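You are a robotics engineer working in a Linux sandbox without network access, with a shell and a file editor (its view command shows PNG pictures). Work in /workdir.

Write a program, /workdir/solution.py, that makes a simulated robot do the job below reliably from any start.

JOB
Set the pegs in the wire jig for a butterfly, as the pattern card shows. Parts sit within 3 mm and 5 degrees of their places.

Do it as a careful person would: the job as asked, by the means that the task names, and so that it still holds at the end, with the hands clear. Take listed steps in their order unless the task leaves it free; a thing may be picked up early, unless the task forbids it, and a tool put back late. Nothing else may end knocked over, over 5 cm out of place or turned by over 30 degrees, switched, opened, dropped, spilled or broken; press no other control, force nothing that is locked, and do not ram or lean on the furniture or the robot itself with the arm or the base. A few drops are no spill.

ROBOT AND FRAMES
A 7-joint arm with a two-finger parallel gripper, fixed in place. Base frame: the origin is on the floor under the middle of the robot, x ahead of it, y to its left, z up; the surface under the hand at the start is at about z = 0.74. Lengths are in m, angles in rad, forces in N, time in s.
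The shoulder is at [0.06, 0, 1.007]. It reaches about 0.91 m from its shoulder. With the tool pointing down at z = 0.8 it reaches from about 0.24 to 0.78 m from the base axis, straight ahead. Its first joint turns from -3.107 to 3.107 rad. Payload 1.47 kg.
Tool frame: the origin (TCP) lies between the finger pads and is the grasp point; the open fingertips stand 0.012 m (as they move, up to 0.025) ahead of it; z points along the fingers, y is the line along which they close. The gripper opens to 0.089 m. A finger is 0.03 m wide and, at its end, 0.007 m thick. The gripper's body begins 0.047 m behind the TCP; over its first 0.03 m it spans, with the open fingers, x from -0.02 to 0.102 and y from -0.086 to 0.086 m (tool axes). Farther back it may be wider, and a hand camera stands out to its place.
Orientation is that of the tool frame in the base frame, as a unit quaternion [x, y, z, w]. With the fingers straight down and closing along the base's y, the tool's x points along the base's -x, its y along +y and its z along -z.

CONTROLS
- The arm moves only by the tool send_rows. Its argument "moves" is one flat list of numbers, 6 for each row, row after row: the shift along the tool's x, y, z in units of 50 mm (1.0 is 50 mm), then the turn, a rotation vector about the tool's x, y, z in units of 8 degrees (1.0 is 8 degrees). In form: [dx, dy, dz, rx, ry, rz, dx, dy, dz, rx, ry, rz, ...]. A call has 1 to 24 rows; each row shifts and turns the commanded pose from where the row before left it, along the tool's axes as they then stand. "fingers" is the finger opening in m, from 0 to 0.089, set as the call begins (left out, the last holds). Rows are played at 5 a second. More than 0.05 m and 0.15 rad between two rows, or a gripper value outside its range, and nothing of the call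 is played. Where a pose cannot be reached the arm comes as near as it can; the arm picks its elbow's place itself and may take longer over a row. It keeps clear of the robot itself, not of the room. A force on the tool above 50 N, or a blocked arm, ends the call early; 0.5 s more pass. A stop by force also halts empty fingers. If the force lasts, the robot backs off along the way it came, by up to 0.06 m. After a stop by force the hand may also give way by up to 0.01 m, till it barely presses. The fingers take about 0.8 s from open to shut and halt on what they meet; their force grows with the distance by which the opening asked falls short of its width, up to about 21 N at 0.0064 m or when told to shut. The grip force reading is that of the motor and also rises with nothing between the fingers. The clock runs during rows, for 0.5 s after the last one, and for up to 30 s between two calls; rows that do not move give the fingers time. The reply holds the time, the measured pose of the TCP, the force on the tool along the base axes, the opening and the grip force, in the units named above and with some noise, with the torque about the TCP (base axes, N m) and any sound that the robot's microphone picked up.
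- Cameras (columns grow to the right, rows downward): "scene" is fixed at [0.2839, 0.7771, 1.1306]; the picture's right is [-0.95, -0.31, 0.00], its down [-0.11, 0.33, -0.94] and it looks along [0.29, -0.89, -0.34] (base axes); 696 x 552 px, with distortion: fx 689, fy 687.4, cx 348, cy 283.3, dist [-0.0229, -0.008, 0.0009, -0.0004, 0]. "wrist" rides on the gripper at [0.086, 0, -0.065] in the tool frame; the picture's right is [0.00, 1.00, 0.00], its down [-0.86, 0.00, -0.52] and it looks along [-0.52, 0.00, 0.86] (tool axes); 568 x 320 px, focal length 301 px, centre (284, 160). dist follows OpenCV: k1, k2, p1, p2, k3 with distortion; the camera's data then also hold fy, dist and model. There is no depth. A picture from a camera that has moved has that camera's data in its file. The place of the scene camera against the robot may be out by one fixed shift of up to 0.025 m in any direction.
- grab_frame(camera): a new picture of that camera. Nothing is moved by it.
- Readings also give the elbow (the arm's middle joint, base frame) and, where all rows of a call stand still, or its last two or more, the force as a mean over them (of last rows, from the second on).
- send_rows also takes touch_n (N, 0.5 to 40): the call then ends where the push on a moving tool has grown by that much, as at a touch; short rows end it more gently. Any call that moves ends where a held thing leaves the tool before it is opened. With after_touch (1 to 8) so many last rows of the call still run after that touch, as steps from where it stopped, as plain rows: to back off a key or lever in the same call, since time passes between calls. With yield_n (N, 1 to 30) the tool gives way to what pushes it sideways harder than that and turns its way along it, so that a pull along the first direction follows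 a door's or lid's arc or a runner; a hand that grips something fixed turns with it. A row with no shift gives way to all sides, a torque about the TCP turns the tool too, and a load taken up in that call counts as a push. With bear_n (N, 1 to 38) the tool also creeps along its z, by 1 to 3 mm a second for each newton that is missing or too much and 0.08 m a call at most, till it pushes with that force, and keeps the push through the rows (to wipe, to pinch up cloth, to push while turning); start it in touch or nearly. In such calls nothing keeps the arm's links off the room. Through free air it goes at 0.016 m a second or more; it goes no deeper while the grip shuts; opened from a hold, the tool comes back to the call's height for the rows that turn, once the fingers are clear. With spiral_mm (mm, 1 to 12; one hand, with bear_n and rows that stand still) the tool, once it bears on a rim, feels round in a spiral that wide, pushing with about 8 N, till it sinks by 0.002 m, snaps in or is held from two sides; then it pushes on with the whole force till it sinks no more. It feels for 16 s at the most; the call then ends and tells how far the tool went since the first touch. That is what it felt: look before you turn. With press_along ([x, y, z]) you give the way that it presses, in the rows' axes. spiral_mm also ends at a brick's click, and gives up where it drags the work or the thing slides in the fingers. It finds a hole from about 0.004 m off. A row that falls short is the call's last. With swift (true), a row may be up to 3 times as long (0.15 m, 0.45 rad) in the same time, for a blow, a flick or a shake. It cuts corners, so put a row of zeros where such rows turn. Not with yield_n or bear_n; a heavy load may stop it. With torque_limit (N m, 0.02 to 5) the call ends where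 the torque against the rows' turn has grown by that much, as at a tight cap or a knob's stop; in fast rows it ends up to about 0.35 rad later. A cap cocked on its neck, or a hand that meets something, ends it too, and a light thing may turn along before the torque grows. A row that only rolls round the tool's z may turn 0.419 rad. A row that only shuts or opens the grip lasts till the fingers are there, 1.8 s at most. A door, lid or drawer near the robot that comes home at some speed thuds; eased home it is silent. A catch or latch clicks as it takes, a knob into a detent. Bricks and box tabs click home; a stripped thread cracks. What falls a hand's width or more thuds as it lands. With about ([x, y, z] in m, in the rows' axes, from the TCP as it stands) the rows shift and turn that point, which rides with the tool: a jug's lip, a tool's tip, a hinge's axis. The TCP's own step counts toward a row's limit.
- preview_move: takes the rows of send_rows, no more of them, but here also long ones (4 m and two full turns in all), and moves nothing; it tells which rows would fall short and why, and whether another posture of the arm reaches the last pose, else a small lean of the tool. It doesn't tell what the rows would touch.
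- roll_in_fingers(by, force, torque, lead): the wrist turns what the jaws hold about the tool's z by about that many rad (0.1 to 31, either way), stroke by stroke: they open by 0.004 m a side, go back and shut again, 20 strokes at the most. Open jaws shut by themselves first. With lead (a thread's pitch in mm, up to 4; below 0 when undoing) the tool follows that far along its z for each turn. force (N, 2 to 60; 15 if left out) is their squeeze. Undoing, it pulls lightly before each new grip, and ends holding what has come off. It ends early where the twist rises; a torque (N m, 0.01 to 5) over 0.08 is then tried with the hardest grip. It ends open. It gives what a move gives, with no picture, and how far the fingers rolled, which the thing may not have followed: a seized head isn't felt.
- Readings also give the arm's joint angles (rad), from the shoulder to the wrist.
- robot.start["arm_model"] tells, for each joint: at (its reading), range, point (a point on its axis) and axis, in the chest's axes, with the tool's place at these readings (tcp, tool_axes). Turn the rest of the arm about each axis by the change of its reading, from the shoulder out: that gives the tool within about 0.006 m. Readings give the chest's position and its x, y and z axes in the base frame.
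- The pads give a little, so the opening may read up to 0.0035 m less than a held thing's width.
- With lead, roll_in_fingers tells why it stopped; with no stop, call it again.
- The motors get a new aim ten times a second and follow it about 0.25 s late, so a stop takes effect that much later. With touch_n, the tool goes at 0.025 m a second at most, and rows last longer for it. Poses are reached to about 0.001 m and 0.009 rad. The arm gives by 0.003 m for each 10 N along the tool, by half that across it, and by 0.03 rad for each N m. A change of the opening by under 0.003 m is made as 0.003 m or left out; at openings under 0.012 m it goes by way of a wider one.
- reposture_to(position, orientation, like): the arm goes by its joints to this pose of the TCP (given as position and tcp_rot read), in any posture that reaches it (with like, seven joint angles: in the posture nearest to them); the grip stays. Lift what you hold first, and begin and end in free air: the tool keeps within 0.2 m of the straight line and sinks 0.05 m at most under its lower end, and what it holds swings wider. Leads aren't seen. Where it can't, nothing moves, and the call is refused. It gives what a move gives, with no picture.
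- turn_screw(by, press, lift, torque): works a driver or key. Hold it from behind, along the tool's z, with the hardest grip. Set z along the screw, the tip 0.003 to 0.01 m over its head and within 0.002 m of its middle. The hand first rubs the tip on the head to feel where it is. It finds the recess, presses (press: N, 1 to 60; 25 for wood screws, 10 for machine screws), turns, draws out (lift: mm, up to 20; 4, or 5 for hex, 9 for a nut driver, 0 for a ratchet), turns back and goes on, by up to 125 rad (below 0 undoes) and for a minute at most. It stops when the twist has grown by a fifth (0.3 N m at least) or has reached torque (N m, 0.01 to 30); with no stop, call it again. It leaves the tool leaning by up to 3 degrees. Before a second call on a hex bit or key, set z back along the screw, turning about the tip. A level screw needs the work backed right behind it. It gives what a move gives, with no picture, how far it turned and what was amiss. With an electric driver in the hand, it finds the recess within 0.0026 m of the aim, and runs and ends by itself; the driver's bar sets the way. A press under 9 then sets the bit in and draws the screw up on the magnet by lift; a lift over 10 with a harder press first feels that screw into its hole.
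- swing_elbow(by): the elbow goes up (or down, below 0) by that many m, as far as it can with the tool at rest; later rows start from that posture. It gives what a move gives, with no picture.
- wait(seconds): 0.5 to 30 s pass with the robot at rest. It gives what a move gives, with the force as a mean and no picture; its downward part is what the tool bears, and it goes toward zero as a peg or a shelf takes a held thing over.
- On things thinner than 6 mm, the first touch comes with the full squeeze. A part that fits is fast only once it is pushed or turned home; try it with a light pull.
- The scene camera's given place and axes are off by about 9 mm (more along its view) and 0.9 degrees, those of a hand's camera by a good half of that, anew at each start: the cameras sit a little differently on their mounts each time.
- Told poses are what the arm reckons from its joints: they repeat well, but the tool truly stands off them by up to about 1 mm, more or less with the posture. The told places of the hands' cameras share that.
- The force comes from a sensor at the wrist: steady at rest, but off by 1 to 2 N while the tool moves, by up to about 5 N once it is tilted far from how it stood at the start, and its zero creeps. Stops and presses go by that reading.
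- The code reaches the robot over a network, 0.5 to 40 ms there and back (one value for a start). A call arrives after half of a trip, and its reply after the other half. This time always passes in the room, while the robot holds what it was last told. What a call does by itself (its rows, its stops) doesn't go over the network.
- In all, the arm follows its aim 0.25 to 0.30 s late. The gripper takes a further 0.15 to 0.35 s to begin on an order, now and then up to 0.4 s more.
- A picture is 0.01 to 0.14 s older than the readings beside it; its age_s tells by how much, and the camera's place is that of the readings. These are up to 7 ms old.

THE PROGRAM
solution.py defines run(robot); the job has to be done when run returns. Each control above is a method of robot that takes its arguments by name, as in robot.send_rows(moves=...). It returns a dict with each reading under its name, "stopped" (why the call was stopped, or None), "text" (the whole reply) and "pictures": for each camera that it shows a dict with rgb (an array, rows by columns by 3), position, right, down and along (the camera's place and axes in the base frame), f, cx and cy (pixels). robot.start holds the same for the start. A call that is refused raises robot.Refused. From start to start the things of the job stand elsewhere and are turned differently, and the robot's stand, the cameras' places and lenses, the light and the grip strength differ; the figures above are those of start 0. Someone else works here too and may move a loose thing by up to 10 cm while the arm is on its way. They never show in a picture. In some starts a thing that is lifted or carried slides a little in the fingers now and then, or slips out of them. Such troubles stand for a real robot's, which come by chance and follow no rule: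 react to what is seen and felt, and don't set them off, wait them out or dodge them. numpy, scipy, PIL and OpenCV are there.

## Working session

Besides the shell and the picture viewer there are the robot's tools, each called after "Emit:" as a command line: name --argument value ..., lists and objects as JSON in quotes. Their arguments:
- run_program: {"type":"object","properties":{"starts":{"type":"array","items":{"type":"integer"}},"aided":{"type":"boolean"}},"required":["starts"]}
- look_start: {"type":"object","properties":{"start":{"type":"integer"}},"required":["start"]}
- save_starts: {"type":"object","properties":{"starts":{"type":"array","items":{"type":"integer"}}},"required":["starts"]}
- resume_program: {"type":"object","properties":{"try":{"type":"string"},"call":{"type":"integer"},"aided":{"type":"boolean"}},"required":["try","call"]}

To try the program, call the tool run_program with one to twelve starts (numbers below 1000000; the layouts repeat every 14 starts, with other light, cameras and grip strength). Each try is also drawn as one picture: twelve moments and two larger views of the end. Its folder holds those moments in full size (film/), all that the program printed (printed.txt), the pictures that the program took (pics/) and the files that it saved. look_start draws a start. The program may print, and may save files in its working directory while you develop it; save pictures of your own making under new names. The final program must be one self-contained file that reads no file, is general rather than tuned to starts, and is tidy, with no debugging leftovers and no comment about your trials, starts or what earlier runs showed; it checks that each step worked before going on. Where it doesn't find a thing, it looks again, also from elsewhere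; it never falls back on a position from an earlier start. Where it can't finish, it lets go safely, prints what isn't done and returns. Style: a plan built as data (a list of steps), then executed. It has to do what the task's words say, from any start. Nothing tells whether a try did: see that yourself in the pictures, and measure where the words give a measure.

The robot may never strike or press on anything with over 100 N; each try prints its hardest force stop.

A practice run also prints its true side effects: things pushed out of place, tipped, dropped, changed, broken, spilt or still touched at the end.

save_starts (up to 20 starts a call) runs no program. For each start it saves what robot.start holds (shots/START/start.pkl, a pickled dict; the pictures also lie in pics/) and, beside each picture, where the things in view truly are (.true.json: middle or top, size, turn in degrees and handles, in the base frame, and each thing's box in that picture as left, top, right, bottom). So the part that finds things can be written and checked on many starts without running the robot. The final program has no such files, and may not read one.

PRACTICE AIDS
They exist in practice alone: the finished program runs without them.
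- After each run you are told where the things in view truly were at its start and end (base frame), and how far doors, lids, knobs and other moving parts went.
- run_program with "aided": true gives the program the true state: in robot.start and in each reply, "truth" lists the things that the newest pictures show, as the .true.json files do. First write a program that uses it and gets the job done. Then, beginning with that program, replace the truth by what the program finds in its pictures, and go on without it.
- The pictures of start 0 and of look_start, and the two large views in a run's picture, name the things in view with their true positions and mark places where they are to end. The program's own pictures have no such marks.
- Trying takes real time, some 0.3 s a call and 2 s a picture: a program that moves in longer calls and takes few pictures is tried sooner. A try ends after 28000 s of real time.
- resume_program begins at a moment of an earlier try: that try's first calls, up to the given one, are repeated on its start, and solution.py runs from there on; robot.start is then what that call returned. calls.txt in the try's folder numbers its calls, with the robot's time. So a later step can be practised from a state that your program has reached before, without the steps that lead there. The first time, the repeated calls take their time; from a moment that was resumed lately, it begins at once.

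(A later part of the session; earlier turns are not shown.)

```bash
cd /workdir && cat src/d_find.py src/e_arm.py
```

```text
# ---------------------------------------------------------------- finding the card, the blocks and the pegs

LEAST_SUPPORT = 0.58
CARD_PITCH = 32.8 * MM
CARD_DOT_RADIUS = 3.5 * MM
CARD_SLOPE = 60 * DEG
CARD_BOUNDS = np.array([(-0.172, -0.142, -0.12), (0.275, 0.172, 0)])


def card_marks(view, pose):
    """For each node of the card's lattice the colour of its disc, "" for a bare dot, or None if neither is there."""
    nodes = pose.outward(np.c_[GRID * CARD_PITCH, np.zeros(len(GRID))])
    spokes = np.array([heading(a) for a in (np.arange(8) + 0.5) * 45 * DEG]) @ pose.R.T
    rings = nodes[:, None] + 6.3 * MM * spokes
    paper = np.percentile(sample(view.shade, view.project(nodes[:, None] + 14 * MM * spokes)), 80, axis=1)
    ring_shade = sample(view.shade, view.project(rings)) - paper[:, None]
    centre_shade = sample(view.shade, view.project(nodes)) - paper
    marks = []
    for ring, shade, centre in zip(rings, ring_shade, centre_shade):
        hues = [colour for colour, hue in view.hues.items() if np.median(sample(hue, view.project(ring))) > 0.5]
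        if not view.shows(ring).all():
            marks.append(None)
        elif hues or np.sort(shade)[-2] < -0.35:
            marks.append(hues[0] if hues else "black")
        else:
            marks.append("" if centre < np.sort(shade)[1] - 0.15 else None)
    return marks


def read_card(view, near):
    """The card that leans back at about that point, facing the robot, and its pattern as {hole: colour}; or None."""
    for yaw in np.array([0, 8, -8, 16, -16, 24, -24, 32, -32]) * DEG:
        frame = Pose(near, turn(UP * (yaw - np.pi / 2)) @ turn([CARD_SLOPE, 0, 0]))
        square = view.seen_from(frame)
        spots = dark_spots(square, 0, CARD_DOT_RADIUS, 0.07)
        tried = []
        for score, pose in match_pattern(square, spots, GRID * CARD_PITCH, 0, CARD_PITCH, 0.25):
            if score < 15 or len(tried) == 4 or any(same_plate(pose, other, 0.015) for other in tried):
                continue
            tried.append(pose)
            pose = pose if np.cos(pose.yaw) > 0 else pose @ HALF_TURN
            for _ in range(2):
                pose = fit_holes(square, pose, GRID * CARD_PITCH, CARD_DOT_RADIUS, free_tilt=True)[0]
            marks = card_marks(view, frame @ pose)
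            if None not in marks:
                return Box(frame @ pose, *CARD_BOUNDS), {name: mark for name, mark in zip(HOLE_NAMES, marks) if mark}
    return None


def peg_blobs(view, colour, z):
    """Points on the level plane at z where the picture has a patch that may be a peg of that colour."""
    step, radius = 1.5 * MM, HEAD_RADIUS[colour]
    plane, pixels = level_grid(view, z, step)
    look = sample(view.hues[colour] if colour == "blue" else view.looks[colour], pixels)
    free = (sample(view.free, pixels) > 0.99) & (view.scale(plane) * np.abs(view.rays(pixels)[..., 2]) > 500)
    if colour == "yellow":
        look = cv2.GaussianBlur(look, (0, 0), 6) - cv2.GaussianBlur(look, (0, 0), 15)
        return plane[(look == ndimage.maximum_filter(look, 21)) & (look > 0.25) & free]
    if colour == "black":
        look = cv2.morphologyEx(np.where(free, look, look[free].max()), cv2.MORPH_OPEN, disc(5))
        look = cv2.morphologyEx(look, cv2.MORPH_TOPHAT, disc(13))
        patches = (look > 0.25) & (look > 0.6 * ndimage.maximum_filter(look, 11))
    else:
        patches = look > 0.5
    labels, count = ndimage.label(patches & free)
    areas = np.bincount(labels.ravel())[1:] * step ** 2
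    centres = np.c_[[ndimage.mean(plane[..., k], labels, np.arange(count) + 1) for k in range(3)]].T.reshape(-1, 3)
    return centres[(areas > 1.2 * radius ** 2) & (areas < 30 * radius ** 2)]


def find_blocks(views, table):
    """The peg blocks, by the pattern of their holes; a hole with a peg in it counts as well."""
    z, guesses = table.z + BLOCK_SIZE[2], []
    for view in views:
        spots = np.vstack([dark_spots(view, z, HOLE_RADIUS, 0.12)] + [peg_blobs(view, colour, z + 0.008) for colour in HEAD_RADIUS])
        spots = spots[(table.jig.distance(spots) > 0.01) & (table.card.distance(spots) > 0.01)]
        for span in (0.05, 0.06):
            guesses += [(score, pose, view) for score, pose in match_pattern(view, spots, BLOCK_HOLES, z, span, 0.02)[:20]]
    blocks = []
    for score, pose, view in sorted(guesses, key=lambda guess: -guess[0]):
        block = block_at(Pose(np.r_[pose.p[:2], z], pose.R))
        if score > 4.3 and all(other.distance(block.hole_points()).min() > 0.01 for other in blocks + [table.jig]):
            blocks.append(block_at(fit_holes(view, block.pose, BLOCK_HOLES, HOLE_RADIUS)[0]))
    return blocks


def fall(view, colour, inside, outside):
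    """How much more the picture looks like that colour at some pixels than at others.

    Strong light bleaches the top of a yellow peg, so glare counts as yellow where there is less of it outside.
    """
    step = sample(view.looks[colour], inside) - sample(view.looks[colour], outside)
    return step + np.maximum(sample(view.glare, inside) - sample(view.glare, outside), 0) if colour == "yellow" else step


def support(peg, views, visible, shifts=np.zeros((1, 3)), reach=1.2 * MM):
    """For each shift of the peg: the mean contrast along its outlines, and the share of them that is in sight."""
    total, shown = np.zeros(len(shifts)), np.zeros(len(shifts))
    for view in views:
        points, normals = peg.outline(view, 28)
        points = points + shifts[:, None]
        inside, outside = (view.project(points) + side * reach * view.scale(peg.middle) * normals for side in (-1, 1))
        contrast, seen = np.tanh(fall(view, peg.colour, inside, outside) / 0.45), visible(view, points)
        if peg.colour == "black":
            contrast *= 0.3 + 0.7 * sample(view.plain, outside)
        elif peg.colour == "yellow":
            seen &= np.minimum(sample(view.glare, inside), sample(view.glare, outside)) < 0.8
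        total += (contrast * seen).mean(axis=1)
        shown += seen.mean(axis=1)
    return total / len(views), shown / len(views)


def resting_poses(colour):
    """The ways in which a peg can rest on a flat top, as (height of the head's middle, axis)."""
    radius, half = HEAD_RADIUS[colour], HEAD_LENGTH / 2
    poses = [(half + PIN_LENGTH, -UP), (half, UP)] + [(radius, heading(yaw)) for yaw in np.arange(0, 180, 15) * DEG]
    lean = np.arctan2(PIN_LENGTH, radius - PIN_RADIUS)
    if lean < 50 * DEG:
        height = radius * np.sin(lean) + half * np.cos(lean)
        poses += [(height, heading(yaw) * np.sin(lean) - UP * np.cos(lean)) for yaw in np.arange(0, 360, 24) * DEG]
    return poses


def fit_outline(peg, views, visible, play):
    """The peg moved so that its outlines lie on the edges in the pictures.

    visible(view, points) tells which points count. play holds the likely sizes of the change, as the columns of a
    matrix with six rows: a shift of the middle, and a turn about it.
    """
    def moved(x):
        change = play @ x
        return Pose(peg.middle + change[:3], turn(change[3:])) @ Pose(-peg.middle, np.eye(3))
    x, offsets = np.zeros(play.shape[1]), np.linspace(-1, 1, 21)
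    for reach in (2.5 * MM, 1.5 * MM, 1.2 * MM):
        rows, misses, weights = [], [], []
        now = peg.carried(moved(x))
        for view in views:
            points, normals = now.outline(view, 60)
            pixels, scale = view.project(points), view.scale(now.middle)
            steps = offsets * max(reach * scale, 2)
            lines = pixels[:, None] + normals[:, None] * steps[:, None]
            edge = np.maximum(fall(view, peg.colour, lines[:, :-4], lines[:, 4:]), 0)
            peak = np.maximum(edge - 0.7 * edge.max(axis=1, keepdims=True), 0) + 1e-9
            misses.append(peak @ steps[2:-2] / peak.sum(axis=1))
            weights.append(np.tanh(edge.sum(axis=1) / 1.6) ** 2 * visible(view, points))
            motions = [0.01 * (change[:3] + np.cross(change[3:], points - now.middle)) for change in play.T]
            rows.append(np.stack([((view.project(points + m) - pixels) * normals).sum(axis=1) / 0.01 for m in motions], 1))
        rows, misses, weights = np.vstack(rows), np.concatenate(misses), np.concatenate(weights)
        rows, step = np.c_[rows, np.full(len(rows), 0.3)], np.zeros(len(x) + 1)
        for softness in (3, 1.5, 0.8, 0.8):
            weighted = rows.T * weights / (1 + ((misses - rows @ step) / softness) ** 2)
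            step = np.linalg.solve(weighted @ rows + np.eye(len(step)), weighted @ misses - np.r_[x, 0])
        x = x + step[:-1]
    return peg.carried(moved(x))


def resting_play(peg, slack=1 * DEG):
    """How far the true pose of a resting peg may be from a guess at it."""
    side, other = across(peg.axis)
    leaning = 20 * DEG < peg.tilt < 70 * DEG
    turns = [max(slack, leaning * 10 * DEG) * side, max(slack, (abs(peg.axis[2]) < 0.95) * 10 * DEG) * other]
    return block_diag(np.diag([3, 3, 1]) * MM, np.transpose(turns))


def pin_contrast(peg, views, table):
    """How much more detail the pictures have across the place of the pin than beside it."""
    total = 0
    for view in views:
        line = peg.middle + peg.axis * (HEAD_LENGTH / 2 + np.arange(2, 10)[:, None] * MM)
        side = unit(np.cross(peg.axis, peg.middle - view.camera.p))
        profile = sample(view.shade, view.project(line[:, None] + side * np.arange(-7, 7.1, 0.5)[:, None] * MM))
        towards = unit(view.camera.p - peg.middle)
        clear = np.linalg.norm(np.cross(towards, peg.axis)) * np.arange(2, 10) * MM > -peg.radius * (towards @ peg.axis)
        seen = table.in_sight(view, line) & clear
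        if seen.sum() >= 3:
            bends = np.abs(np.diff(profile[seen].mean(axis=0), 2))
            total += seen.mean() * (bends[6:-6].sum() - np.r_[bends[:5], bends[-5:]].sum())
    return total


def true_colour(peg, views):
    """From 0 to 1, whether there is colour within the outline; a patch of glare may have a yellow peg's outline too."""
    if peg.colour != "yellow":
        return 1
    inside = peg.middle + 0.8 * (peg.head_points() - peg.middle)
    return min(1, 4 * max(np.mean(sample(view.looks["yellow"], view.project(inside)) > 1) for view in views))


def fit_resting(colour, near, views, table, span=7.5 * MM):
    """The resting peg near that point which fits the pictures best, and its support; or (None, 0)."""
    views = [view for view in views if view.shows(near)]
    steps = np.arange(-span, span + 1e-6, 1.5 * MM)
    shifts = np.array([(x, y, 0) for x in steps for y in steps])
    floors = table.height(near + shifts)
    guesses = []
    for floor in np.unique(floors) if views else []:
        for height, axis in resting_poses(colour):
            peg, places = Peg(colour, np.r_[near[:2], floor + height], axis), shifts[floors == floor]
            for box in table.plates:
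                places = places[box.distance(peg.head_points() + places[:, None]).min(axis=1) > -2.5 * MM]
            if len(places):
                scores = support(peg, views, table.in_sight, places, 1.8 * MM)[0]
                guesses.append((scores.max(), replace(peg, middle=peg.middle + places[scores.argmax()])))
    guesses.sort(key=lambda guess: -guess[0])
    fits = []
    for rough, guess in guesses[:3]:
        for slack, penalty in ((0.5 * DEG, 0), (15 * DEG, 0.1)) if rough > max(0.1, 0.85 * guesses[0][0]) else ():
            peg = fit_outline(guess, views, table.in_sight, resting_play(guess, slack))
            (score,), (shown,) = support(peg, views, table.in_sight)
            fits.append((score - penalty * shown, score / max(shown, min(1, 1.2 / len(views))), peg))
    if not fits:
        return None, 0
    _, score, peg = max(fits, key=lambda fit: fit[0])
    if abs(peg.axis[2]) < 0.35:
        peg = max(peg, replace(peg, axis=-peg.axis), key=lambda way: pin_contrast(way, views, table))
    elif peg.axis[2] > 0.9 and any(np.linalg.norm((box.hole_points() - peg.middle)[:, :2], axis=1).min() < 3 * MM
                                   for box in table.plates):
        peg = replace(peg, axis=-peg.axis)
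    return peg, score * true_colour(peg, views)


def find_pegs(views, table, colours, keen=False):
    """The pegs of those colours that the pictures show besides the known ones: where the rays to their patches meet.

    A keen search also follows up patches that only one picture has.
    """
    known, found, levels = table.pegs, [], table.z + np.array([7, 17, 27, 37]) * MM
    for colour in colours:
        spread = max(9 * MM, 0.8 * HEAD_RADIUS[colour])
        pixels = [view.project(peg_blobs(view, colour, levels[1])) for view in views]
        points = np.array([np.vstack([view.at_height(blobs, z) for view, blobs in zip(views, pixels)]) for z in levels])
        points = points[:, (table.card.distance(points[0]) > 5 * MM) & (np.abs(points[1] - table.middle) < [0.35, 0.6, 1]).all(axis=1)]
        while points.size:
            closeness = np.maximum(1 - np.sum((points[:, :, None] - points[:, None]) ** 2, axis=3) / spread ** 2, 0)
            level, first = np.unravel_index(closeness.sum(axis=2).argmax(), points.shape[:2])
            group = closeness[level, first] > 0
            near, points = points[level if group.sum() > 1 else 1, group].mean(axis=0), points[:, ~group]
            near[2] = max(near[2], table.height(near)) + 5 * MM
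            watching = sorted((view for view in views if table.in_sight(view, near)), key=lambda view: -view.scale(near))
            if not keen and group.sum() < max(2, 0.3 * len(watching)):
                continue
            if all(np.linalg.norm((near - peg.middle)[:2]) > peg.radius + 4 * MM for peg in known + found):
                peg, score = fit_resting(colour, near, watching[:6], table, spread + (3 if keen else -1.5) * MM)
                if score > LEAST_SUPPORT and not any(peg.overlaps(other) for other in known + found):
                    found.append(peg)
    return found


def agreement(peg, views, visible):
    """The mean contrast along those parts of the peg's outlines that are in sight; 0 if too little is."""
    (score,), (shown,) = support(peg, views, visible)
    return score / max(shown, 0.4 / len(views))


def is_seated(peg, views, table):
    """Whether the pictures show that peg standing fully in its hole."""
    views = [view for view in views if table.in_sight(view, peg.head_points()).mean() > 0.6]
    if not views:
        return False
    fitted = fit_outline(peg, views, table.in_sight, np.eye(6, 3) * [0.3 * MM, 0.3 * MM, 2 * MM])
    score = agreement(fitted, views, table.in_sight) * true_colour(fitted, views)
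    return score > 0.5 and np.linalg.norm(fitted.middle - peg.middle) < 2.5 * MM


def beside_fingers(view, points):
    return sample(1 - cv2.dilate(view.fingers, disc(5)), view.project(points)) > 0.99


def fit_held(held, view):
    """The peg in the tool's frame, put right along the line of closing by a picture of it between the fingers."""
    seen = fit_outline(held, [view.seen_from(view.tool)], beside_fingers, np.eye(6, 2) * [1.5 * MM, 0.6 * MM])
    return replace(held, middle=np.array([held.middle[0], seen.middle[1], held.middle[2]]))
# ---------------------------------------------------------------- moving

LONGEST_SWING = 0.65


class Arm:
    """The robot's controls, with moves given as poses in the base frame."""

    def __init__(self, robot):
        self.robot = robot
        self.reply = robot.start
        self.kinematics = Kinematics(robot.start)
        self.aim = Pose(self.pose.p, self.kinematics.tool.R)
        self.calibration = Calibration(self.aim.inverse() @ told_camera(robot.start["pictures"]["wrist"]))

    @property
    def pose(self):
        return Pose(np.array(self.reply["position"], float), Rotation.from_quat(self.reply["tcp_rot"]).as_matrix())

    @property
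    def joints(self):
        return np.array(self.reply["joint angles"], float)

    @property
    def opening(self):
        return self.reply["gripper_width"]

    @property
    def force(self):
        return np.array(self.reply["wrist_force"], float)

    def picture(self):
        time.sleep(0.3)
        picture = self.robot.grab_frame(camera="wrist")["pictures"]["wrist"]
        return View(picture, self.opening, self.calibration)

    def rest(self, seconds=0.5):
        self.reply = self.robot.wait(seconds=seconds)

    def fingers(self, opening):
        self.reply = self.robot.send_rows(moves=[0.0] * 18, fingers=float(np.clip(opening, 0, FULL_OPENING)))

    def move(self, goal, step=0.03, **options):
        """Go along a straight line. Returns why the arm stopped on the way, or None."""
        start = self.aim
        shift, spin = goal.p - start.p, turn_vector(start.R.T @ goal.R)
        count = int(max(1, np.ceil(np.linalg.norm(shift) / step), np.ceil(np.linalg.norm(spin) / 0.12)))
        rows = [np.r_[shift @ start.R @ turn(spin * i / count) / 0.05, spin / (8 * DEG)] / count for i in range(count)]
        for first in range(0, count, 24):
            self.reply = self.robot.send_rows(moves=np.ravel(rows[first:first + 24]).tolist(), **options)
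            if self.reply["stopped"]:
                self.aim = self.pose
                if "on the row's line" in self.reply["stopped"] and np.linalg.norm(spin) < 0.01:
                    self.aim = Pose(start.p + unit(shift) * np.dot(self.pose.p - start.p, unit(shift)), goal.R)
                return self.reply["stopped"]
        self.aim = goal
        return None

    def swing(self, goal, joints):
        """Go by the joints through free air. Returns why the arm stopped on the way, or None.

        The way is cut into short stretches, as the robot may take a detour of its own on a long one.
        """
        length = max(np.abs(joints - self.joints).max() / LONGEST_SWING, np.linalg.norm(goal.p - self.aim.p) / 0.25)
        postures = np.linspace(self.joints, joints, int(length) + 2)[1:]
        for pose, posture in zip(self.kinematics.poses(postures)[:-1] + [goal], postures):
            try:
                self.reply = self.robot.reposture_to(position=pose.p.tolist(), like=posture.tolist(),
                                                     orientation=Rotation.from_matrix(pose.R).as_quat().tolist())
                stopped = self.reply["stopped"]
                self.aim = self.pose if stopped else pose
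            except self.robot.Refused:
                stopped = self.move(pose)
            if stopped:
                return stopped
        return None

    def press(self, rows, **options):
        """Press gently straight down for so many rows."""
        self.reply = self.robot.send_rows(moves=[0.0] * 6 * rows, bear_n=4, press_along=(-self.aim.R[2]).tolist(), **options)
        self.aim = Pose(self.pose.p, self.aim.R)
```

```bash
cd /workdir && cat src/f_plan.py
```

```text
# ---------------------------------------------------------------- planning grips and ways

CRUISE = 60 * MM
GRIP_PLAY = 10 * MM
PLACING_WEIGHT = 2


def stacked(poses, points):
    """The tool's points in the base frame, for each of the poses."""
    return np.array([pose.outward(points) for pose in poses])


def body_points(opening, held):
    return hand_corners(opening) if held is None else np.vstack([hand_corners(opening), held.surface()])


def clearance(poses, opening, table, boxes, pegs=()):
    """For each pose of the tool, how far the hand and its jaws' gap stay from boxes, pegs and the work area's sides."""
    corners = stacked(poses, hand_corners(opening))
    room = WORK_WIDTH - np.abs(corners[..., 1] - table.middle[1]).max(axis=1)
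    for box in boxes:
        room = np.minimum(room, box.distance(corners).min(axis=1))
    points = np.vstack([box.outline() for box in boxes] + [peg.surface() for peg in pegs] + [np.zeros((1, 3))])
    local = np.array([pose.inward(points) for pose in poses])
    gap = (-15 * MM, -opening / 2, -47 * MM), (15 * MM, opening / 2, fingertip(opening))
    for low, high in finger_boxes(opening) + BODY_BOXES + [gap]:
        near = np.nonzero(((local > np.array(low) - 0.03) & (local < np.array(high) + 0.03)).all(axis=2))
        np.minimum.at(room, near[0], box_distance(local[near], low, high))
    return room


def aloft(pose, opening, held, table):
    """The pose lifted till the hand and what it holds are above everything on the table."""
    return pose.shifted(UP * max(0, table.z + CRUISE - pose.outward(body_points(opening, held))[:, 2].min()))


def in_free_air(poses, opening, held, table, slack=10 * MM):
    """For each pose, whether the hand and what it holds are above the things on the table and clear of the card."""
    points, card = stacked(poses, body_points(opening, held)), [table.card] if table.card else []
    free = (points[..., 2].min(axis=1) > table.z + CRUISE - slack) & (clearance(poses, opening, table, card) > 20 * MM - slack)
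    return free & (table.card.distance(points).min(axis=1) > 20 * MM - slack) if card else free


def next_stop(kinematics, start, goal, opening, held, table):
    """The goal, or a stop on the way to it, that the joints reach through free air; or None. All are (pose, joints).

    A stop is the posture halfway, with the base turned, the shoulder raised and the elbow bent as far as is needed.
    """
    changes = np.array([(base, -shoulder, 0, elbow, 0, 0, 0) for base in (0, 0.08, -0.08, 0.2, -0.2)
                        for shoulder in np.arange(0, 0.7, 0.05) for elbow in (0, 0.15, -0.15, 0.3, 0.5)])
    changes = changes[np.argsort(np.linalg.norm(changes, axis=1))]
    for _ in range(8):
        if in_free_air(kinematics.path(start[1], goal[1], 13), opening, held, table).all():
            return goal
        postures = (start[1] + goal[1]) / 2 + changes
        poses = kinematics.poses(postures)
        usable = in_free_air(poses, opening, held, table, -15 * MM) & kinematics.within_limits(postures)
        if not usable.any():
            break
        goal = poses[usable.argmax()], postures[usable.argmax()]
    return None


def tool_pose(peg, held, like):
    """The tool's pose, turned as little as may be from those axes, at which the held peg is where this peg is."""
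    axis = like @ held.axis
    R = turn(unit(np.cross(axis, peg.axis)) * angle_between(axis, peg.axis)) @ like
    return Pose(peg.middle - R @ held.middle, R)


def tool_poses(peg, held):
    """Such poses all round the peg's axis, as far as the fingers point more down than sideways."""
    first = np.c_[(*across(peg.axis), peg.axis)] @ np.c_[(*across(held.axis), held.axis)].T
    return [Pose(peg.middle - R @ held.middle, R) for R in turn(np.outer(np.arange(0, 360, 15) * DEG, peg.axis)) @ first
            if R[2, 2] < -np.cos(62 * DEG) and abs(R[2, 1]) < np.sin(35 * DEG)]


def drawn_back(pose):
    """The pose from which the open fingers slide down past a peg to this one."""
    closing = pose.R[:, 1]
    return pose.shifted(25 * MM * unit(UP - closing[2] * closing))


def grip_width(held):
    """The opening of the fingers on a peg that is given in the tool's frame."""
    return np.ptp(held.surface()[:, 1])


def by_its_sides(held):
    return abs(held.axis[1]) < 0.1


def side_grips(colour, slant):
    """Ways to hold a peg by the sides of its head, with its pin at that angle to the fingers, as (cost, held peg)."""
    tip, axis = fingertip(2 * HEAD_RADIUS[colour]), np.array([np.sin(slant), 0, np.cos(slant)])
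    middles = np.array([(x * MM, 0, tip - back * MM) for x in range(-12, 13, 2) for back in range(-4, 11)])
    line = middles[:, None] + axis * np.linspace(-0.5, 0.5, 41)[:, None] * HEAD_LENGTH
    between = (np.abs(line[..., 0]) < 14 * MM) & (line[..., 2] < tip - 0.3 * MM)
    length = between.mean(axis=1) * HEAD_LENGTH
    depth = np.where(between, np.minimum(tip - line[..., 2], 15 * MM - np.abs(line[..., 0])), 0).max(axis=1)
    cost = (np.maximum(13 * MM - length, 0) / (5 * MM)) ** 2 + (np.maximum(6 * MM - depth, 0) / (3 * MM)) ** 2
    cost += 0.4 * np.abs(middles[:, 0]) / (12 * MM)
    return [(cost[i], Peg(colour, middles[i], axis)) for i in np.flatnonzero((length > 6.5 * MM) & (depth > 3 * MM))]


def end_grips(colour, direction):
    """Ways to hold a peg between its ends, with its pin in that direction, for one that lies too near a wall."""
    peg = Peg(colour, np.zeros(3), heading(direction))
    x, y, _ = peg.surface().T
    z = fingertip(np.ptp(y)) - min(peg.radius - 1.2 * MM, 7 * MM)
    return [(3 + 3 * abs(peg.axis[0]) + abs(shift) / (12 * MM), replace(peg, middle=np.array([shift, -(y.max() + y.min()) / 2, z])))
            for shift in np.arange(-16, 17, 4) * MM
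            if (between := np.abs(x + shift) < 14 * MM).any() and np.ptp(y[between]) > np.ptp(y) - MM]


def fitting_grips(peg, goal, table):
    """A choice of grips that keep the fingers off the flat tops under the peg and under its goal, the best first."""
    families = [side_grips(peg.colour, slant) for slant in np.arange(-180, 180, 15) * DEG]
    families += [end_grips(peg.colour, (way + skew) * DEG) for way in (90, -90) for skew in range(-60, 61, 15)]
    choice = []
    for options in filter(None, families):
        middles, corners = np.array([held.middle for _, held in options]), hand_corners(grip_width(options[0][1]))
        gaps, leans = [], 0
        for place, weight in ((peg, 1), (goal, PLACING_WEIGHT)):
            poses = tool_poses(place, options[0][1])
            if poses:
                R = min(poses, key=lambda pose: pose.R[2, 2]).R
                gaps.append(place.middle[2] + (corners @ R[2]).min() - middles @ R[2] - table.height(place.middle))
                leans += weight * lean_cost(R)
        if len(gaps) == 2:
            gap = np.min(gaps, axis=0)
            costs = np.array([cost for cost, _ in options]) + 0.5 * np.maximum(1 - gap / (2.5 * MM), 0) ** 2
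            kept = []
            for i in np.argsort(costs):
                if gap[i] > 0.8 * MM and all(np.linalg.norm(middles[i] - middles[k]) > 3.5 * MM for k in kept):
                    kept.append(i)
            choice += [(costs[i] + leans, costs[i], options[i][1]) for i in kept[:7]]
    return sorted(choice, key=lambda grip: grip[0])


def lean_cost(R):
    return (np.arccos(np.clip(-R[2, 2], -1, 1)) / (45 * DEG)) ** 2 + 2 * R[2, 1] ** 2


def rate_poses(kinematics, place, held, opening, table, others):
    """The usable tool poses for a held peg at that place, with their joint angles and their costs."""
    poses = tool_poses(place, held)
    poses = [pose for pose in poses if pose.outward(hand_corners(opening))[:, 2].min() > table.z + 0.5 * MM]
    if not poses:
        return [], np.zeros((0, 7)), np.zeros(0)
    room = np.minimum(clearance(poses, opening, table, table.boxes, others), 0.02)
    lifted = [aloft(drawn_back(pose), opening, held, table) for pose in poses]
    usable = (room > 1.5 * MM) & in_free_air(lifted, FULL_OPENING, held, table, 5 * MM)
    joints = np.zeros((len(poses), 7))
    if usable.any():
        low, low_reached = kinematics.solve(poses + lifted)
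        joints, high = np.split(low, 2)
        usable &= low_reached.reshape(2, -1).all(axis=0) & (np.abs(joints - high).max(axis=1) < 0.6)
    costs = np.array([lean_cost(pose.R) for pose in poses]) + 1.5 * np.maximum(1 - room / (7 * MM), 0) ** 2 + 0.2 * (1 - room / 0.02)
    costs += [3 * sum(np.linalg.norm(pose.p - other.p) < 0.015 and np.trace(pose.R.T @ other.R) > 2.85 for other in table.failed)
              for pose in poses]
    return [pose for pose, fine in zip(poses, usable) if fine], joints[usable], costs[usable]


@dataclass
class Carry:
    """How one peg gets from where it is to its goal with a single grip."""
    cost: float
    goal: Peg
    held: Peg
    opening: float
    pick: Pose
    place: Pose


def plan_carry(kinematics, peg, goal, table, limit=np.inf):
    """The cheapest carry of a peg to that goal, if there is one that costs less than the limit."""
    others, best = table.without([peg]).pegs, None
    if any(other.gap(goal) < MM for other in others):
        return None
    for least, grip_cost, held in fitting_grips(peg, goal, table):
        if least > limit - 0.45:
            break
        for play in (GRIP_PLAY, GRIP_PLAY / 2):
            opening = grip_width(held) + play
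            picks, pick_joints, pick_costs = rate_poses(kinematics, peg, held, opening, table, others)
            if picks:
                break
        else:
            continue
        places, place_joints, place_costs = rate_poses(kinematics, goal, held, grip_width(held) + GRIP_PLAY, table, others)
        costs = pick_costs[:, None] + PLACING_WEIGHT * place_costs + 0.1 * np.abs(pick_joints[:, None] - place_joints).max(axis=2)
        costs += grip_cost + (play < GRIP_PLAY)
        if costs.size and costs.min() < limit:
            i, k = np.unravel_index(costs.argmin(), costs.shape)
            limit, best = costs.min(), Carry(costs.min(), goal, held, opening, picks[i], places[k])
    return best


def free_spots(table, near):
    """Points on the bare table in front of the things, those with the most room and nearest to a point first."""
    spots = np.array([(table.middle[0] - back, table.middle[1] + y, table.z)
                      for back in (0.17, 0.21) for y in np.arange(-0.28, 0.29, 0.07)])
    room = np.min([thing.distance(spots) for thing in table.boxes + table.pegs], axis=0)
    costs = np.maximum(0.07 - room, 0) * 20 + np.linalg.norm(spots - near, axis=1) + [0.2 * table.failures(spot) for spot in spots]
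    return spots[np.argsort(costs)]


def standing_at(spot, colour):
    return Peg(colour, spot + UP * (PIN_LENGTH + HEAD_LENGTH / 2), -UP)


def lying_at(spots, colour):
    """A peg laid on each of the spots in two ways that let a leaning hand take it from behind."""
    return [Peg(colour, spot + UP * HEAD_RADIUS[colour], heading(np.arctan2(spot[1], spot[0]) + side * DEG))
            for spot in spots for side in (45, -45)]


def plan_step(kinematics, peg, seat, table):
    """The next carry for a peg: into its hole if one grip does that well, else to a spot where it is easier to take."""
    seat = replace(seat, middle=seat.middle + 2 * MM * UP)
    best = plan_carry(kinematics, peg, seat, table)
    if best and best.cost < 4:
        return best
    spots, limit = free_spots(table, peg.middle)[:3], best.cost - 3 if best else np.inf
    standing, rest = standing_at(spots[0], peg.colour), table.without([peg])
    if not plan_carry(kinematics, standing, seat, rest):
        return best
    for goal in [standing] + lying_at(spots, peg.colour):
        first = plan_carry(kinematics, peg, goal, table, limit)
        second = first and plan_carry(kinematics, goal, seat, rest, limit + 3 - first.cost)
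        if second:
            limit, best = first.cost + second.cost - 4, first
        elif first and not best and goal is not standing and plan_carry(kinematics, goal, standing, rest):
            limit, best = first.cost + 5, first
    return best


def plan_clearing(kinematics, peg, seat, table):
    """A neighbour that keeps a peg from its hole, and the carry that takes it out of the way; or None."""
    def gap(other):
        return min(peg.gap(other), other.gap(seat)) if other in table.loose else peg.gap(other)
    near = sorted((other for other in table.pegs if other is not peg and gap(other) < 0.04), key=gap)
    if near and plan_step(kinematics, peg, seat, table.without(near)):
        for other in near:
            spots = free_spots(table, other.middle)[:1]
            for goal in [standing_at(spots[0], other.colour)] + lying_at(spots, other.colour):
                if carry := plan_carry(kinematics, other, goal, table):
                    return other, carry
    return None
```

```bash
cd /workdir && cat src/g_job.py
```

```text
# ---------------------------------------------------------------- the job

VIEW_YAWS, VIEW_LEANS = (angles.ravel() * DEG for angles in np.meshgrid(np.arange(-180, 180, 15), np.arange(-60, 41, 10)))

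FIRST_LOOK = np.array([0.60, 0.03, TABLE_Z + JIG_SIZE[2]])

# Views as (x, y, z of the target from the jig's middle, distance, heading in degrees, degrees from straight down).
SEARCH_VIEWS = [(0, 0, 0, 0.42, -15, 30), (0, 0.15, 0, 0.42, -15, 30), (0, -0.15, 0, 0.42, -15, 30),
                (0.08, 0.05, 0, 0.40, 15, 40), (-0.12, 0, 0, 0.36, -15, 20)]
CARD_VIEWS = [(0.22, y, z, distance, -15, 66) for distance, z in ((0.47, 0.11), (0.55, 0.14)) for y in (0.04, 0.14, -0.08)]
CALIBRATION_VIEWS = [(0, 0, 0, 0.26, -15, 30), (0, 0, 0, 0.19, -15, 55), (0, 0, 0, 0.20, -90, 20), (0, 0, 0, 0.17, -135, 30),
                     (0, 0, 0, 0.21, 180, -15), (0, 0, 0, 0.20, 180, 10), (0, 0, 0, 0.21, 90, 30), (0, 0, 0, 0.17, 30, 30)]
JIG_VIEWS = [(0, 0, 0, 0.27, 180, 0), (-0.03, 0, 0, 0.25, -15, 30), (0, 0, 0, 0.24, 90, 30), (0, 0, 0, 0.24, -90, 30)]
BLOCK_VIEWS = [(x, side * y, 0, distance, yaw * (side if abs(yaw) == 90 else 1), pitch) for side in (1, -1)
               for x, y, distance, yaw, pitch in ((0, 0.26, 0.28, -15, 30), (0, 0.23, 0.26, 90, 25), (0, 0.27, 0.28, 180, 0),
                                                  (0.03, 0.26, 0.25, 180, 25), (0, 0.31, 0.26, -90, 25))]
WIDER_VIEWS = [(x, y, 0, 0.28, yaw, pitch) for x in (-0.17, 0.13) for y in (-0.38, -0.14, 0.14, 0.38)
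               for yaw, pitch in ((180, 0), (-90 * np.sign(y), 25))]

MOST_ROUNDS = 16
SEATED_DEPTH = 6.5 * MM
LONGEST_SLIDE = 9 * MM


@dataclass
class Step:
    """Set this peg in this hole."""
    peg: Peg
    hole: str


class Job:
    def __init__(self, robot):
        self.arm = Arm(robot)
        self.table = Table(middle=FIRST_LOOK)
        self.pattern = {}
        self.held = None
        self.calibrated = False

    # ------------------------------------------------------------ getting about

    def rise(self):
        self.arm.move(aloft(self.arm.aim, self.arm.opening, self.held, self.table))

    def travel(self, pose):
        """Go through free air to a pose in free air; where there is no way, first draw back towards the open."""
        arm = self.arm
        if not in_free_air([arm.aim], arm.opening, self.held, self.table, 4 * MM)[0]:
            self.rise()
        goal = pose, arm.kinematics.solve([pose])[0][0]
        for _ in range(10):
            stop = next_stop(arm.kinematics, (arm.aim, arm.joints), goal, arm.opening, self.held, self.table)
            back = arm.aim.shifted(0.04 * unit(self.table.middle + [-0.15, 0, 0.25] - arm.aim.p))
            if stopped := arm.swing(*stop) if stop else arm.move(back):
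                raise Trouble(f"the arm was stopped on its way ({stopped})")
            if stop is goal:
                return
        raise Trouble("there is no free way for the arm")

    def look(self, target, distance, cost):
        """A picture of the target from that far. cost(rays, yaws) rates the ways of looking at it."""
        mount = self.arm.calibration.mount
        axes = np.array([tool_axes(yaw, lean) for yaw, lean in zip(VIEW_YAWS, VIEW_LEANS)])
        rays = axes @ mount.R @ unit(np.array([0, -0.12, 1]))
        order = np.argsort(cost(rays, VIEW_YAWS))
        for some in np.array_split(order, 6):
            poses = [aloft(Pose(target - distance * rays[i] - axes[i] @ mount.p, axes[i]), self.arm.opening, self.held, self.table)
                     for i in some]
            usable = self.arm.kinematics.solve(poses)[1] & in_free_air(poses, self.arm.opening, self.held, self.table, 1 * MM)
            if usable.any():
                self.travel(poses[usable.argmax()])
                return self.arm.picture()
        raise Trouble("the camera can't be brought to look there")

    def look_from(self, origin, x, y, z, distance, yaw, pitch):
        wanted = heading(yaw * DEG) * np.sin(pitch * DEG) - UP * np.cos(pitch * DEG)
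        return self.look(origin + [x, y, z], distance,
                         lambda rays, yaws: np.linalg.norm(rays - wanted, axis=1) + 0.12 * np.abs(wrap(yaws - yaw * DEG)))

    # ------------------------------------------------------------ finding things

    def search_jig(self, stretch):
        """Look for the jig from high up. Returns the picture that shows it."""
        for spec in SEARCH_VIEWS:
            view = self.look_from(self.table.middle, *spec)
            pose = find_jig(view, self.table.z + JIG_SIZE[2], stretch)
            if pose:
                self.table.jig = jig_at(fit_holes(view, pose, GRID * PITCH, HOLE_RADIUS)[0])
                return view
        raise Trouble("the jig wasn't found")

    def search_card(self):
        """Find the card and read it. Returns the picture that shows it."""
        for spec in CARD_VIEWS:
            view = self.look_from(self.table.middle, *spec)
            reading = read_card(view, self.table.middle + [0.24, 0, 0.11])
            if reading and reading[1]:
                self.table.card, self.pattern = reading
                return view
        raise Trouble("the pattern card couldn't be read")

    def get_bearings(self):
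        """Find the jig and the card, and calibrate the camera on the jig's holes."""
        table, calibration = self.table, self.arm.calibration
        self.arm.fingers(FULL_OPENING)
        self.search_jig(0.15)
        table.middle = table.jig.pose.p.copy()
        card_view, card_camera = (view := self.search_card()), view.camera
        sightings = []
        for spec in CALIBRATION_VIEWS:
            view = self.look_from(table.jig.pose.p, *spec)
            pose = find_jig(view, table.jig.pose.p[2], 0.15, table.jig.pose)
            if pose:
                pose, agreeing = fit_holes(view, pose, GRID * PITCH, HOLE_RADIUS, free_tilt=True)
                if agreeing >= 15 and (not sightings or same_plate(pose, table.jig.pose, 0.02)):
                    sightings.append((view, pose))
                    calibration.correction, pose, _ = solve_hand_eye(sightings, pose)
                    table.jig = jig_at(pose)
        if len(sightings) < 5:
            raise Trouble("the camera couldn't be calibrated on the jig")
        calibration.cast = colour_cast([view for view, _ in sightings], table.jig.pose)
        table.z, table.middle = table.jig.pose.p[2] - JIG_SIZE[2], table.jig.pose.p.copy()
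        table.card.pose = card_view.told @ calibration.correction @ card_camera.inverse() @ table.card.pose
        self.calibrated = True

    def track_jig(self, view):
        """Follow the jig in a picture. Returns whether it was there."""
        table = self.table
        pose, agreeing = fit_holes(view, table.jig.pose, GRID * PITCH, HOLE_RADIUS, free_tilt=True)
        if agreeing < max(8, view.shows(table.jig.hole_points()).sum() / 4) or not same_plate(pose, table.jig.pose, 4 * MM):
            return False
        table.jig = jig_at(level_pose(*pose.p, pose.yaw))
        return True

    def check_jig(self):
        """Find the jig and see which pegs of the pattern stand in it. Returns the pictures."""
        table = self.table
        view = self.look_from(table.jig.pose.p, *JIG_VIEWS[0])
        pose = find_jig(view, table.z + JIG_SIZE[2], 0.02, table.jig.pose)
        if pose:
            table.jig = jig_at(pose)
        else:
            view = self.search_jig(0.02)
        views = [self.look_from(table.jig.pose.p, *spec) for spec in JIG_VIEWS[1:]] + [view]
        if not any(self.track_jig(view) for view in views):
            raise Trouble("the jig has moved")
        table.seated = {hole: colour for hole, colour in self.pattern.items() if is_seated(table.seat(hole, colour), views, table)}
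        return views

    def missing(self):
        """The colours of which too few pegs are known; a peg that has given trouble may be a mistake and doesn't count."""
        table = self.table
        sure = [peg.colour for peg in table.loose if not table.failures(peg.middle)] + list(table.seated.values())
        return list(Counter(self.pattern.values()) - Counter(sure))

    def survey(self, offset):
        """Look over the table, aiming off by that much, till all the pegs that the pattern needs are accounted for."""
        table = self.table
        self.arm.fingers(FULL_OPENING)
        table.loose, views = [], self.check_jig()
        for specs in (BLOCK_VIEWS, WIDER_VIEWS):
            if self.missing():
                views += [self.look_from(table.middle + offset, *spec) for spec in specs]
                table.blocks = find_blocks(views, table)
                table.loose += find_pegs(views, table, HEAD_RADIUS)
        table.loose += find_pegs(views, table, self.missing(), keen=True)

    def inspect(self, peg):
        """Look closely at a loose peg from two sides, and put right what is known of it."""
        table, views = self.table, []

        def cost(rays, yaws):
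            eyes = peg.middle - 0.15 * rays
            hidden = np.array([max(box.hides(eye, peg.surface()).mean() for box in table.boxes) for eye in eyes])
            apart = [np.linalg.norm(rays - unit(peg.middle - view.camera.p), axis=1) for view in views]
            return (3 * hidden + np.abs(rays[:, 2] + np.cos(36 * DEG)) * 3 + 0.05 * np.abs(wrap(yaws - self.arm.aim.yaw - np.pi))
                    + sum(3 * np.maximum(0.85 - gap, 0) for gap in apart))
        for _ in range(2):
            views.append(self.look(peg.middle, 0.15, cost))
        seen, score = fit_resting(peg.colour, peg.middle, views, table)
        if score < 0.8:
            wider = fit_resting(peg.colour, peg.middle, views, table, 24 * MM)
            if wider[1] > score + 0.05 and not any(wider[0].overlaps(other) for other in table.pegs if other is not peg):
                seen, score = wider
        if score < 0.42:
            table.failed.append(level_pose(*peg.middle, 0))
            raise Trouble(f"a {peg.colour} peg isn't where it was")
        peg.middle, peg.axis = seen.middle, seen.axis

    # ------------------------------------------------------------ handling pegs

    def check_hold(self):
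        """Make sure that the fingers stand as wide as the peg that they took; one held by its ends may turn in them."""
        widest = grip_width(self.held)
        narrowest = widest if by_its_sides(self.held) else min(2 * self.held.radius, HEAD_LENGTH)
        if not narrowest - 3 * MM < self.arm.opening < widest + 2 * MM:
            raise Trouble(f"the {self.held.colour} peg isn't rightly between the fingers")

    def pick(self, peg, carry):
        arm, table = self.arm, self.table
        self.travel(aloft(drawn_back(carry.pick), FULL_OPENING, None, table))
        view = arm.picture()
        seen = fit_outline(peg, [view], table.in_sight, np.eye(6, 3) * [1.5 * MM, 1.5 * MM, 0.4 * MM])
        if table.in_sight(view, peg.head_points()).mean() > 0.5 and agreement(seen, [view], table.in_sight) < 0.3:
            raise Trouble(f"the {peg.colour} peg has moved")
        goal = carry.pick.shifted(seen.middle - peg.middle)
        arm.fingers(carry.opening)
        if arm.move(drawn_back(goal), touch_n=4) or arm.move(goal, touch_n=2.5):
            if arm.pose.p[2] > goal.p[2] + 2.5 * MM:
                raise Trouble(f"the fingers met something on the way to the {peg.colour} peg")
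            arm.move(arm.aim.shifted(0.7 * MM * UP))
        arm.fingers(0)
        x, _, z = arm.pose.inward(seen.middle)
        self.held = replace(carry.held, middle=np.array([x, carry.held.middle[1], z]))
        try:
            self.check_hold()
        except Trouble:
            self.let_go(carry.opening)
            raise
        table.forget(peg)
        self.rise()
        self.check_hold()

    def let_go(self, opening=None):
        self.held = None
        self.arm.fingers(opening or self.arm.opening + GRIP_PLAY)
        self.arm.move(drawn_back(self.arm.aim))
        self.rise()
        self.arm.fingers(FULL_OPENING)

    def hover(self, goal, carry):
        """Carry the peg to above its goal and see how it sits in the fingers. Returns the picture from there."""
        self.travel(aloft(tool_pose(goal, self.held, carry.place.R), self.arm.opening, self.held, self.table))
        view = self.arm.picture()
        self.check_hold()
        if by_its_sides(self.held):
            self.held = fit_held(self.held, view)
        return view

    def lower(self, goal, carry, depth):
        """Bring the peg down till it touches, slowly from where it may first meet a top that far over its goal."""
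        arm, table = self.arm, self.table
        pose = tool_pose(goal, self.held, carry.place.R)
        if arm.move(aloft(pose, arm.opening, self.held, table)):
            raise Trouble(f"the arm was stopped with the {goal.colour} peg")
        if not arm.move(pose.shifted((depth + LONGEST_SLIDE) * UP), touch_n=3):
            arm.move(pose.shifted(-3 * MM * UP), step=2 * MM, touch_n=2.5)
        self.check_hold()
        if arm.pose.p[2] > pose.p[2] + depth + LONGEST_SLIDE:
            raise Trouble(f"something is in the way of the {goal.colour} peg")

    def held_height(self):
        """The height of the held peg's lowest point."""
        return self.held.carried(self.arm.pose).surface()[:, 2].min()

    def set_down(self, peg, carry):
        """Put the held peg on the bare table."""
        self.hover(carry.goal, carry)
        self.lower(carry.goal, carry, 0)
        placed = self.held.carried(self.arm.pose)
        peg.middle, peg.axis = placed.middle, placed.axis
        self.table.loose.append(peg)
        self.let_go()

    def pin_depth(self):
        self.check_hold()
        return self.table.jig.pose.p[2] - self.held_height()

    def aim_at(self, hole, carry):
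        """Hover over a hole, and make sure of the jig's place."""
        table = self.table
        if not self.track_jig(self.hover(table.seat(hole, self.held.colour), carry)):
            above = self.arm.aim
            if not any(self.track_jig(self.look_from(table.jig.pose.p, *spec)) for spec in JIG_VIEWS[:2]):
                raise Trouble("the jig has moved")
            self.travel(above)

    def insert(self, hole, carry):
        """Lower the pin into the hole; if it lands on the rim, press, and then feel round for the hole.

        A peg can slide along the pads. An early touch tells how far down it has gone, and further tries aim aside.
        """
        arm, table, colour = self.arm, self.table, self.held.colour
        for aside in (0, 3 * MM, -3 * MM):
            self.aim_at(hole, carry)
            seat = table.seat(hole, colour)
            self.lower(replace(seat, middle=seat.middle + aside * unit(np.cross(carry.place.R[:, 1], UP))), carry, PIN_LENGTH)
            if self.pin_depth() < -1.5 * MM:
                self.held = replace(self.held, middle=self.held.middle - self.pin_depth() * self.held.axis)
            if self.pin_depth() < SEATED_DEPTH and not aside:
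                arm.press(12)
            if self.pin_depth() < SEATED_DEPTH:
                arm.press(2, spiral_mm=5 if aside else 4)
            if self.pin_depth() >= SEATED_DEPTH:
                break
        else:
            raise Trouble(f"the {colour} peg didn't go into {hole}")
        self.let_go()
        view = arm.picture()
        self.track_jig(view)
        if not is_seated(table.seat(hole, colour), [view], table):
            raise Trouble(f"the {colour} peg isn't seen to stand in {hole}")
        table.seated[hole] = colour

    def holding(self):
        """Whether a peg is still between the fingers, once they have come to rest."""
        self.arm.rest()
        if self.arm.opening < PIN_RADIUS:
            self.held = None
        return self.held is not None

    def go_over_free_spot(self):
        """Carry the peg, turned as it is, to above a spot where it can go down on the bare table."""
        arm, table = self.arm, self.table
        self.rise()
        middle, lowest = arm.aim.outward(self.held.middle), arm.aim.outward(body_points(arm.opening, self.held))[:, 2].min()
        high = [arm.aim.shifted((spot - middle) * [1, 1, 0]) for spot in free_spots(table, middle)]
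        low = [pose.shifted((table.z - lowest) * UP) for pose in high]
        usable = arm.kinematics.solve(low)[1] & (clearance(low, arm.opening + GRIP_PLAY, table, table.boxes, table.pegs) > 3 * MM)
        if usable.any():
            self.travel(high[usable.argmax()])

    def put_aside(self):
        """Free the hand and lift it clear: what it holds goes down gently, on the bare table if that can be done."""
        arm, table = self.arm, self.table
        for _ in range(3):
            with suppress(Trouble):
                if self.holding():
                    self.go_over_free_spot()
            if not self.holding():
                arm.move(drawn_back(arm.aim))
                return self.rise()
            arm.move(arm.aim.shifted((table.z - 10 * MM - self.held_height()) * UP), touch_n=2.5)
            if self.held_height() < table.z + LONGEST_SLIDE:
                break
            table.failed.append(arm.pose)
        self.let_go()

    # ------------------------------------------------------------ the plan

    def make_plan(self):
        """A step for each empty hole that there is a peg for, from the middle of the jig outward.

        Pegs that are in the way on the jig come first, then standing ones, and last those that have given trouble.
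        """
        table, plan = self.table, []
        holes = sorted(set(self.pattern) - set(table.seated), key=lambda hole: (np.hypot(*GRID[HOLE_NAMES.index(hole)]), hole))
        for peg in sorted(table.loose, key=lambda peg: (table.failures(peg.middle), table.jig.distance(peg.middle) > 0.03, peg.tilt)):
            own = [hole for hole in holes if self.pattern[hole] == peg.colour]
            if own:
                plan.append(Step(peg, own[0]))
                holes.remove(own[0])
        return plan

    def carry_out(self, peg, carry, hole=None):
        """Take a peg and put it in that hole, or else on the table. A pose counts as failed till it has worked."""
        failed = self.table.failed
        failed.append(carry.pick)
        self.pick(peg, carry)
        failed[-1] = carry.place
        if hole:
            self.insert(hole, carry)
        else:
            self.set_down(peg, carry)
        failed.pop()

    def do(self, step):
        """Bring a peg into its hole, by way of the bare table if one grip can't do it."""
        table, peg = self.table, step.peg
        for _ in range(7):
            self.inspect(peg)
            task = self.arm.kinematics, peg, table.seat(step.hole, peg.colour), table
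            if carry := plan_step(*task):
                if table.height(carry.goal.middle) > table.z:
                    return self.carry_out(peg, carry, step.hole)
                self.carry_out(peg, carry)
            elif clearing := plan_clearing(*task):
                self.carry_out(*clearing)
            else:
                break
        table.failed.append(level_pose(*peg.middle, 0))
        raise Trouble(f"there is no way to bring the {peg.colour} peg to {step.hole}")


def run(robot):
    """Survey, plan and act, round after round, till a survey finds the whole pattern in the jig."""
    job = Job(robot)
    for number in range(MOST_ROUNDS):
        try:
            if not job.calibrated:
                job.get_bearings()
            job.survey(min(0.015 * number, 0.06) * heading(2.4 * number))
            if job.table.seated == job.pattern:
                print("All pegs stand in the jig as the card shows.")
                return
            for step in job.make_plan():
                job.do(step)
        except (Trouble, robot.Refused, ValueError) as trouble:
            print(f"Looking again: {trouble}.")
            job.put_aside()
    left = [f"{colour} in {hole}" for hole, colour in job.pattern.items() if hole not in job.table.seated]
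    print("Not done:", ", ".join(left) or ("the last check" if job.pattern else "the whole pattern") + ".")
```

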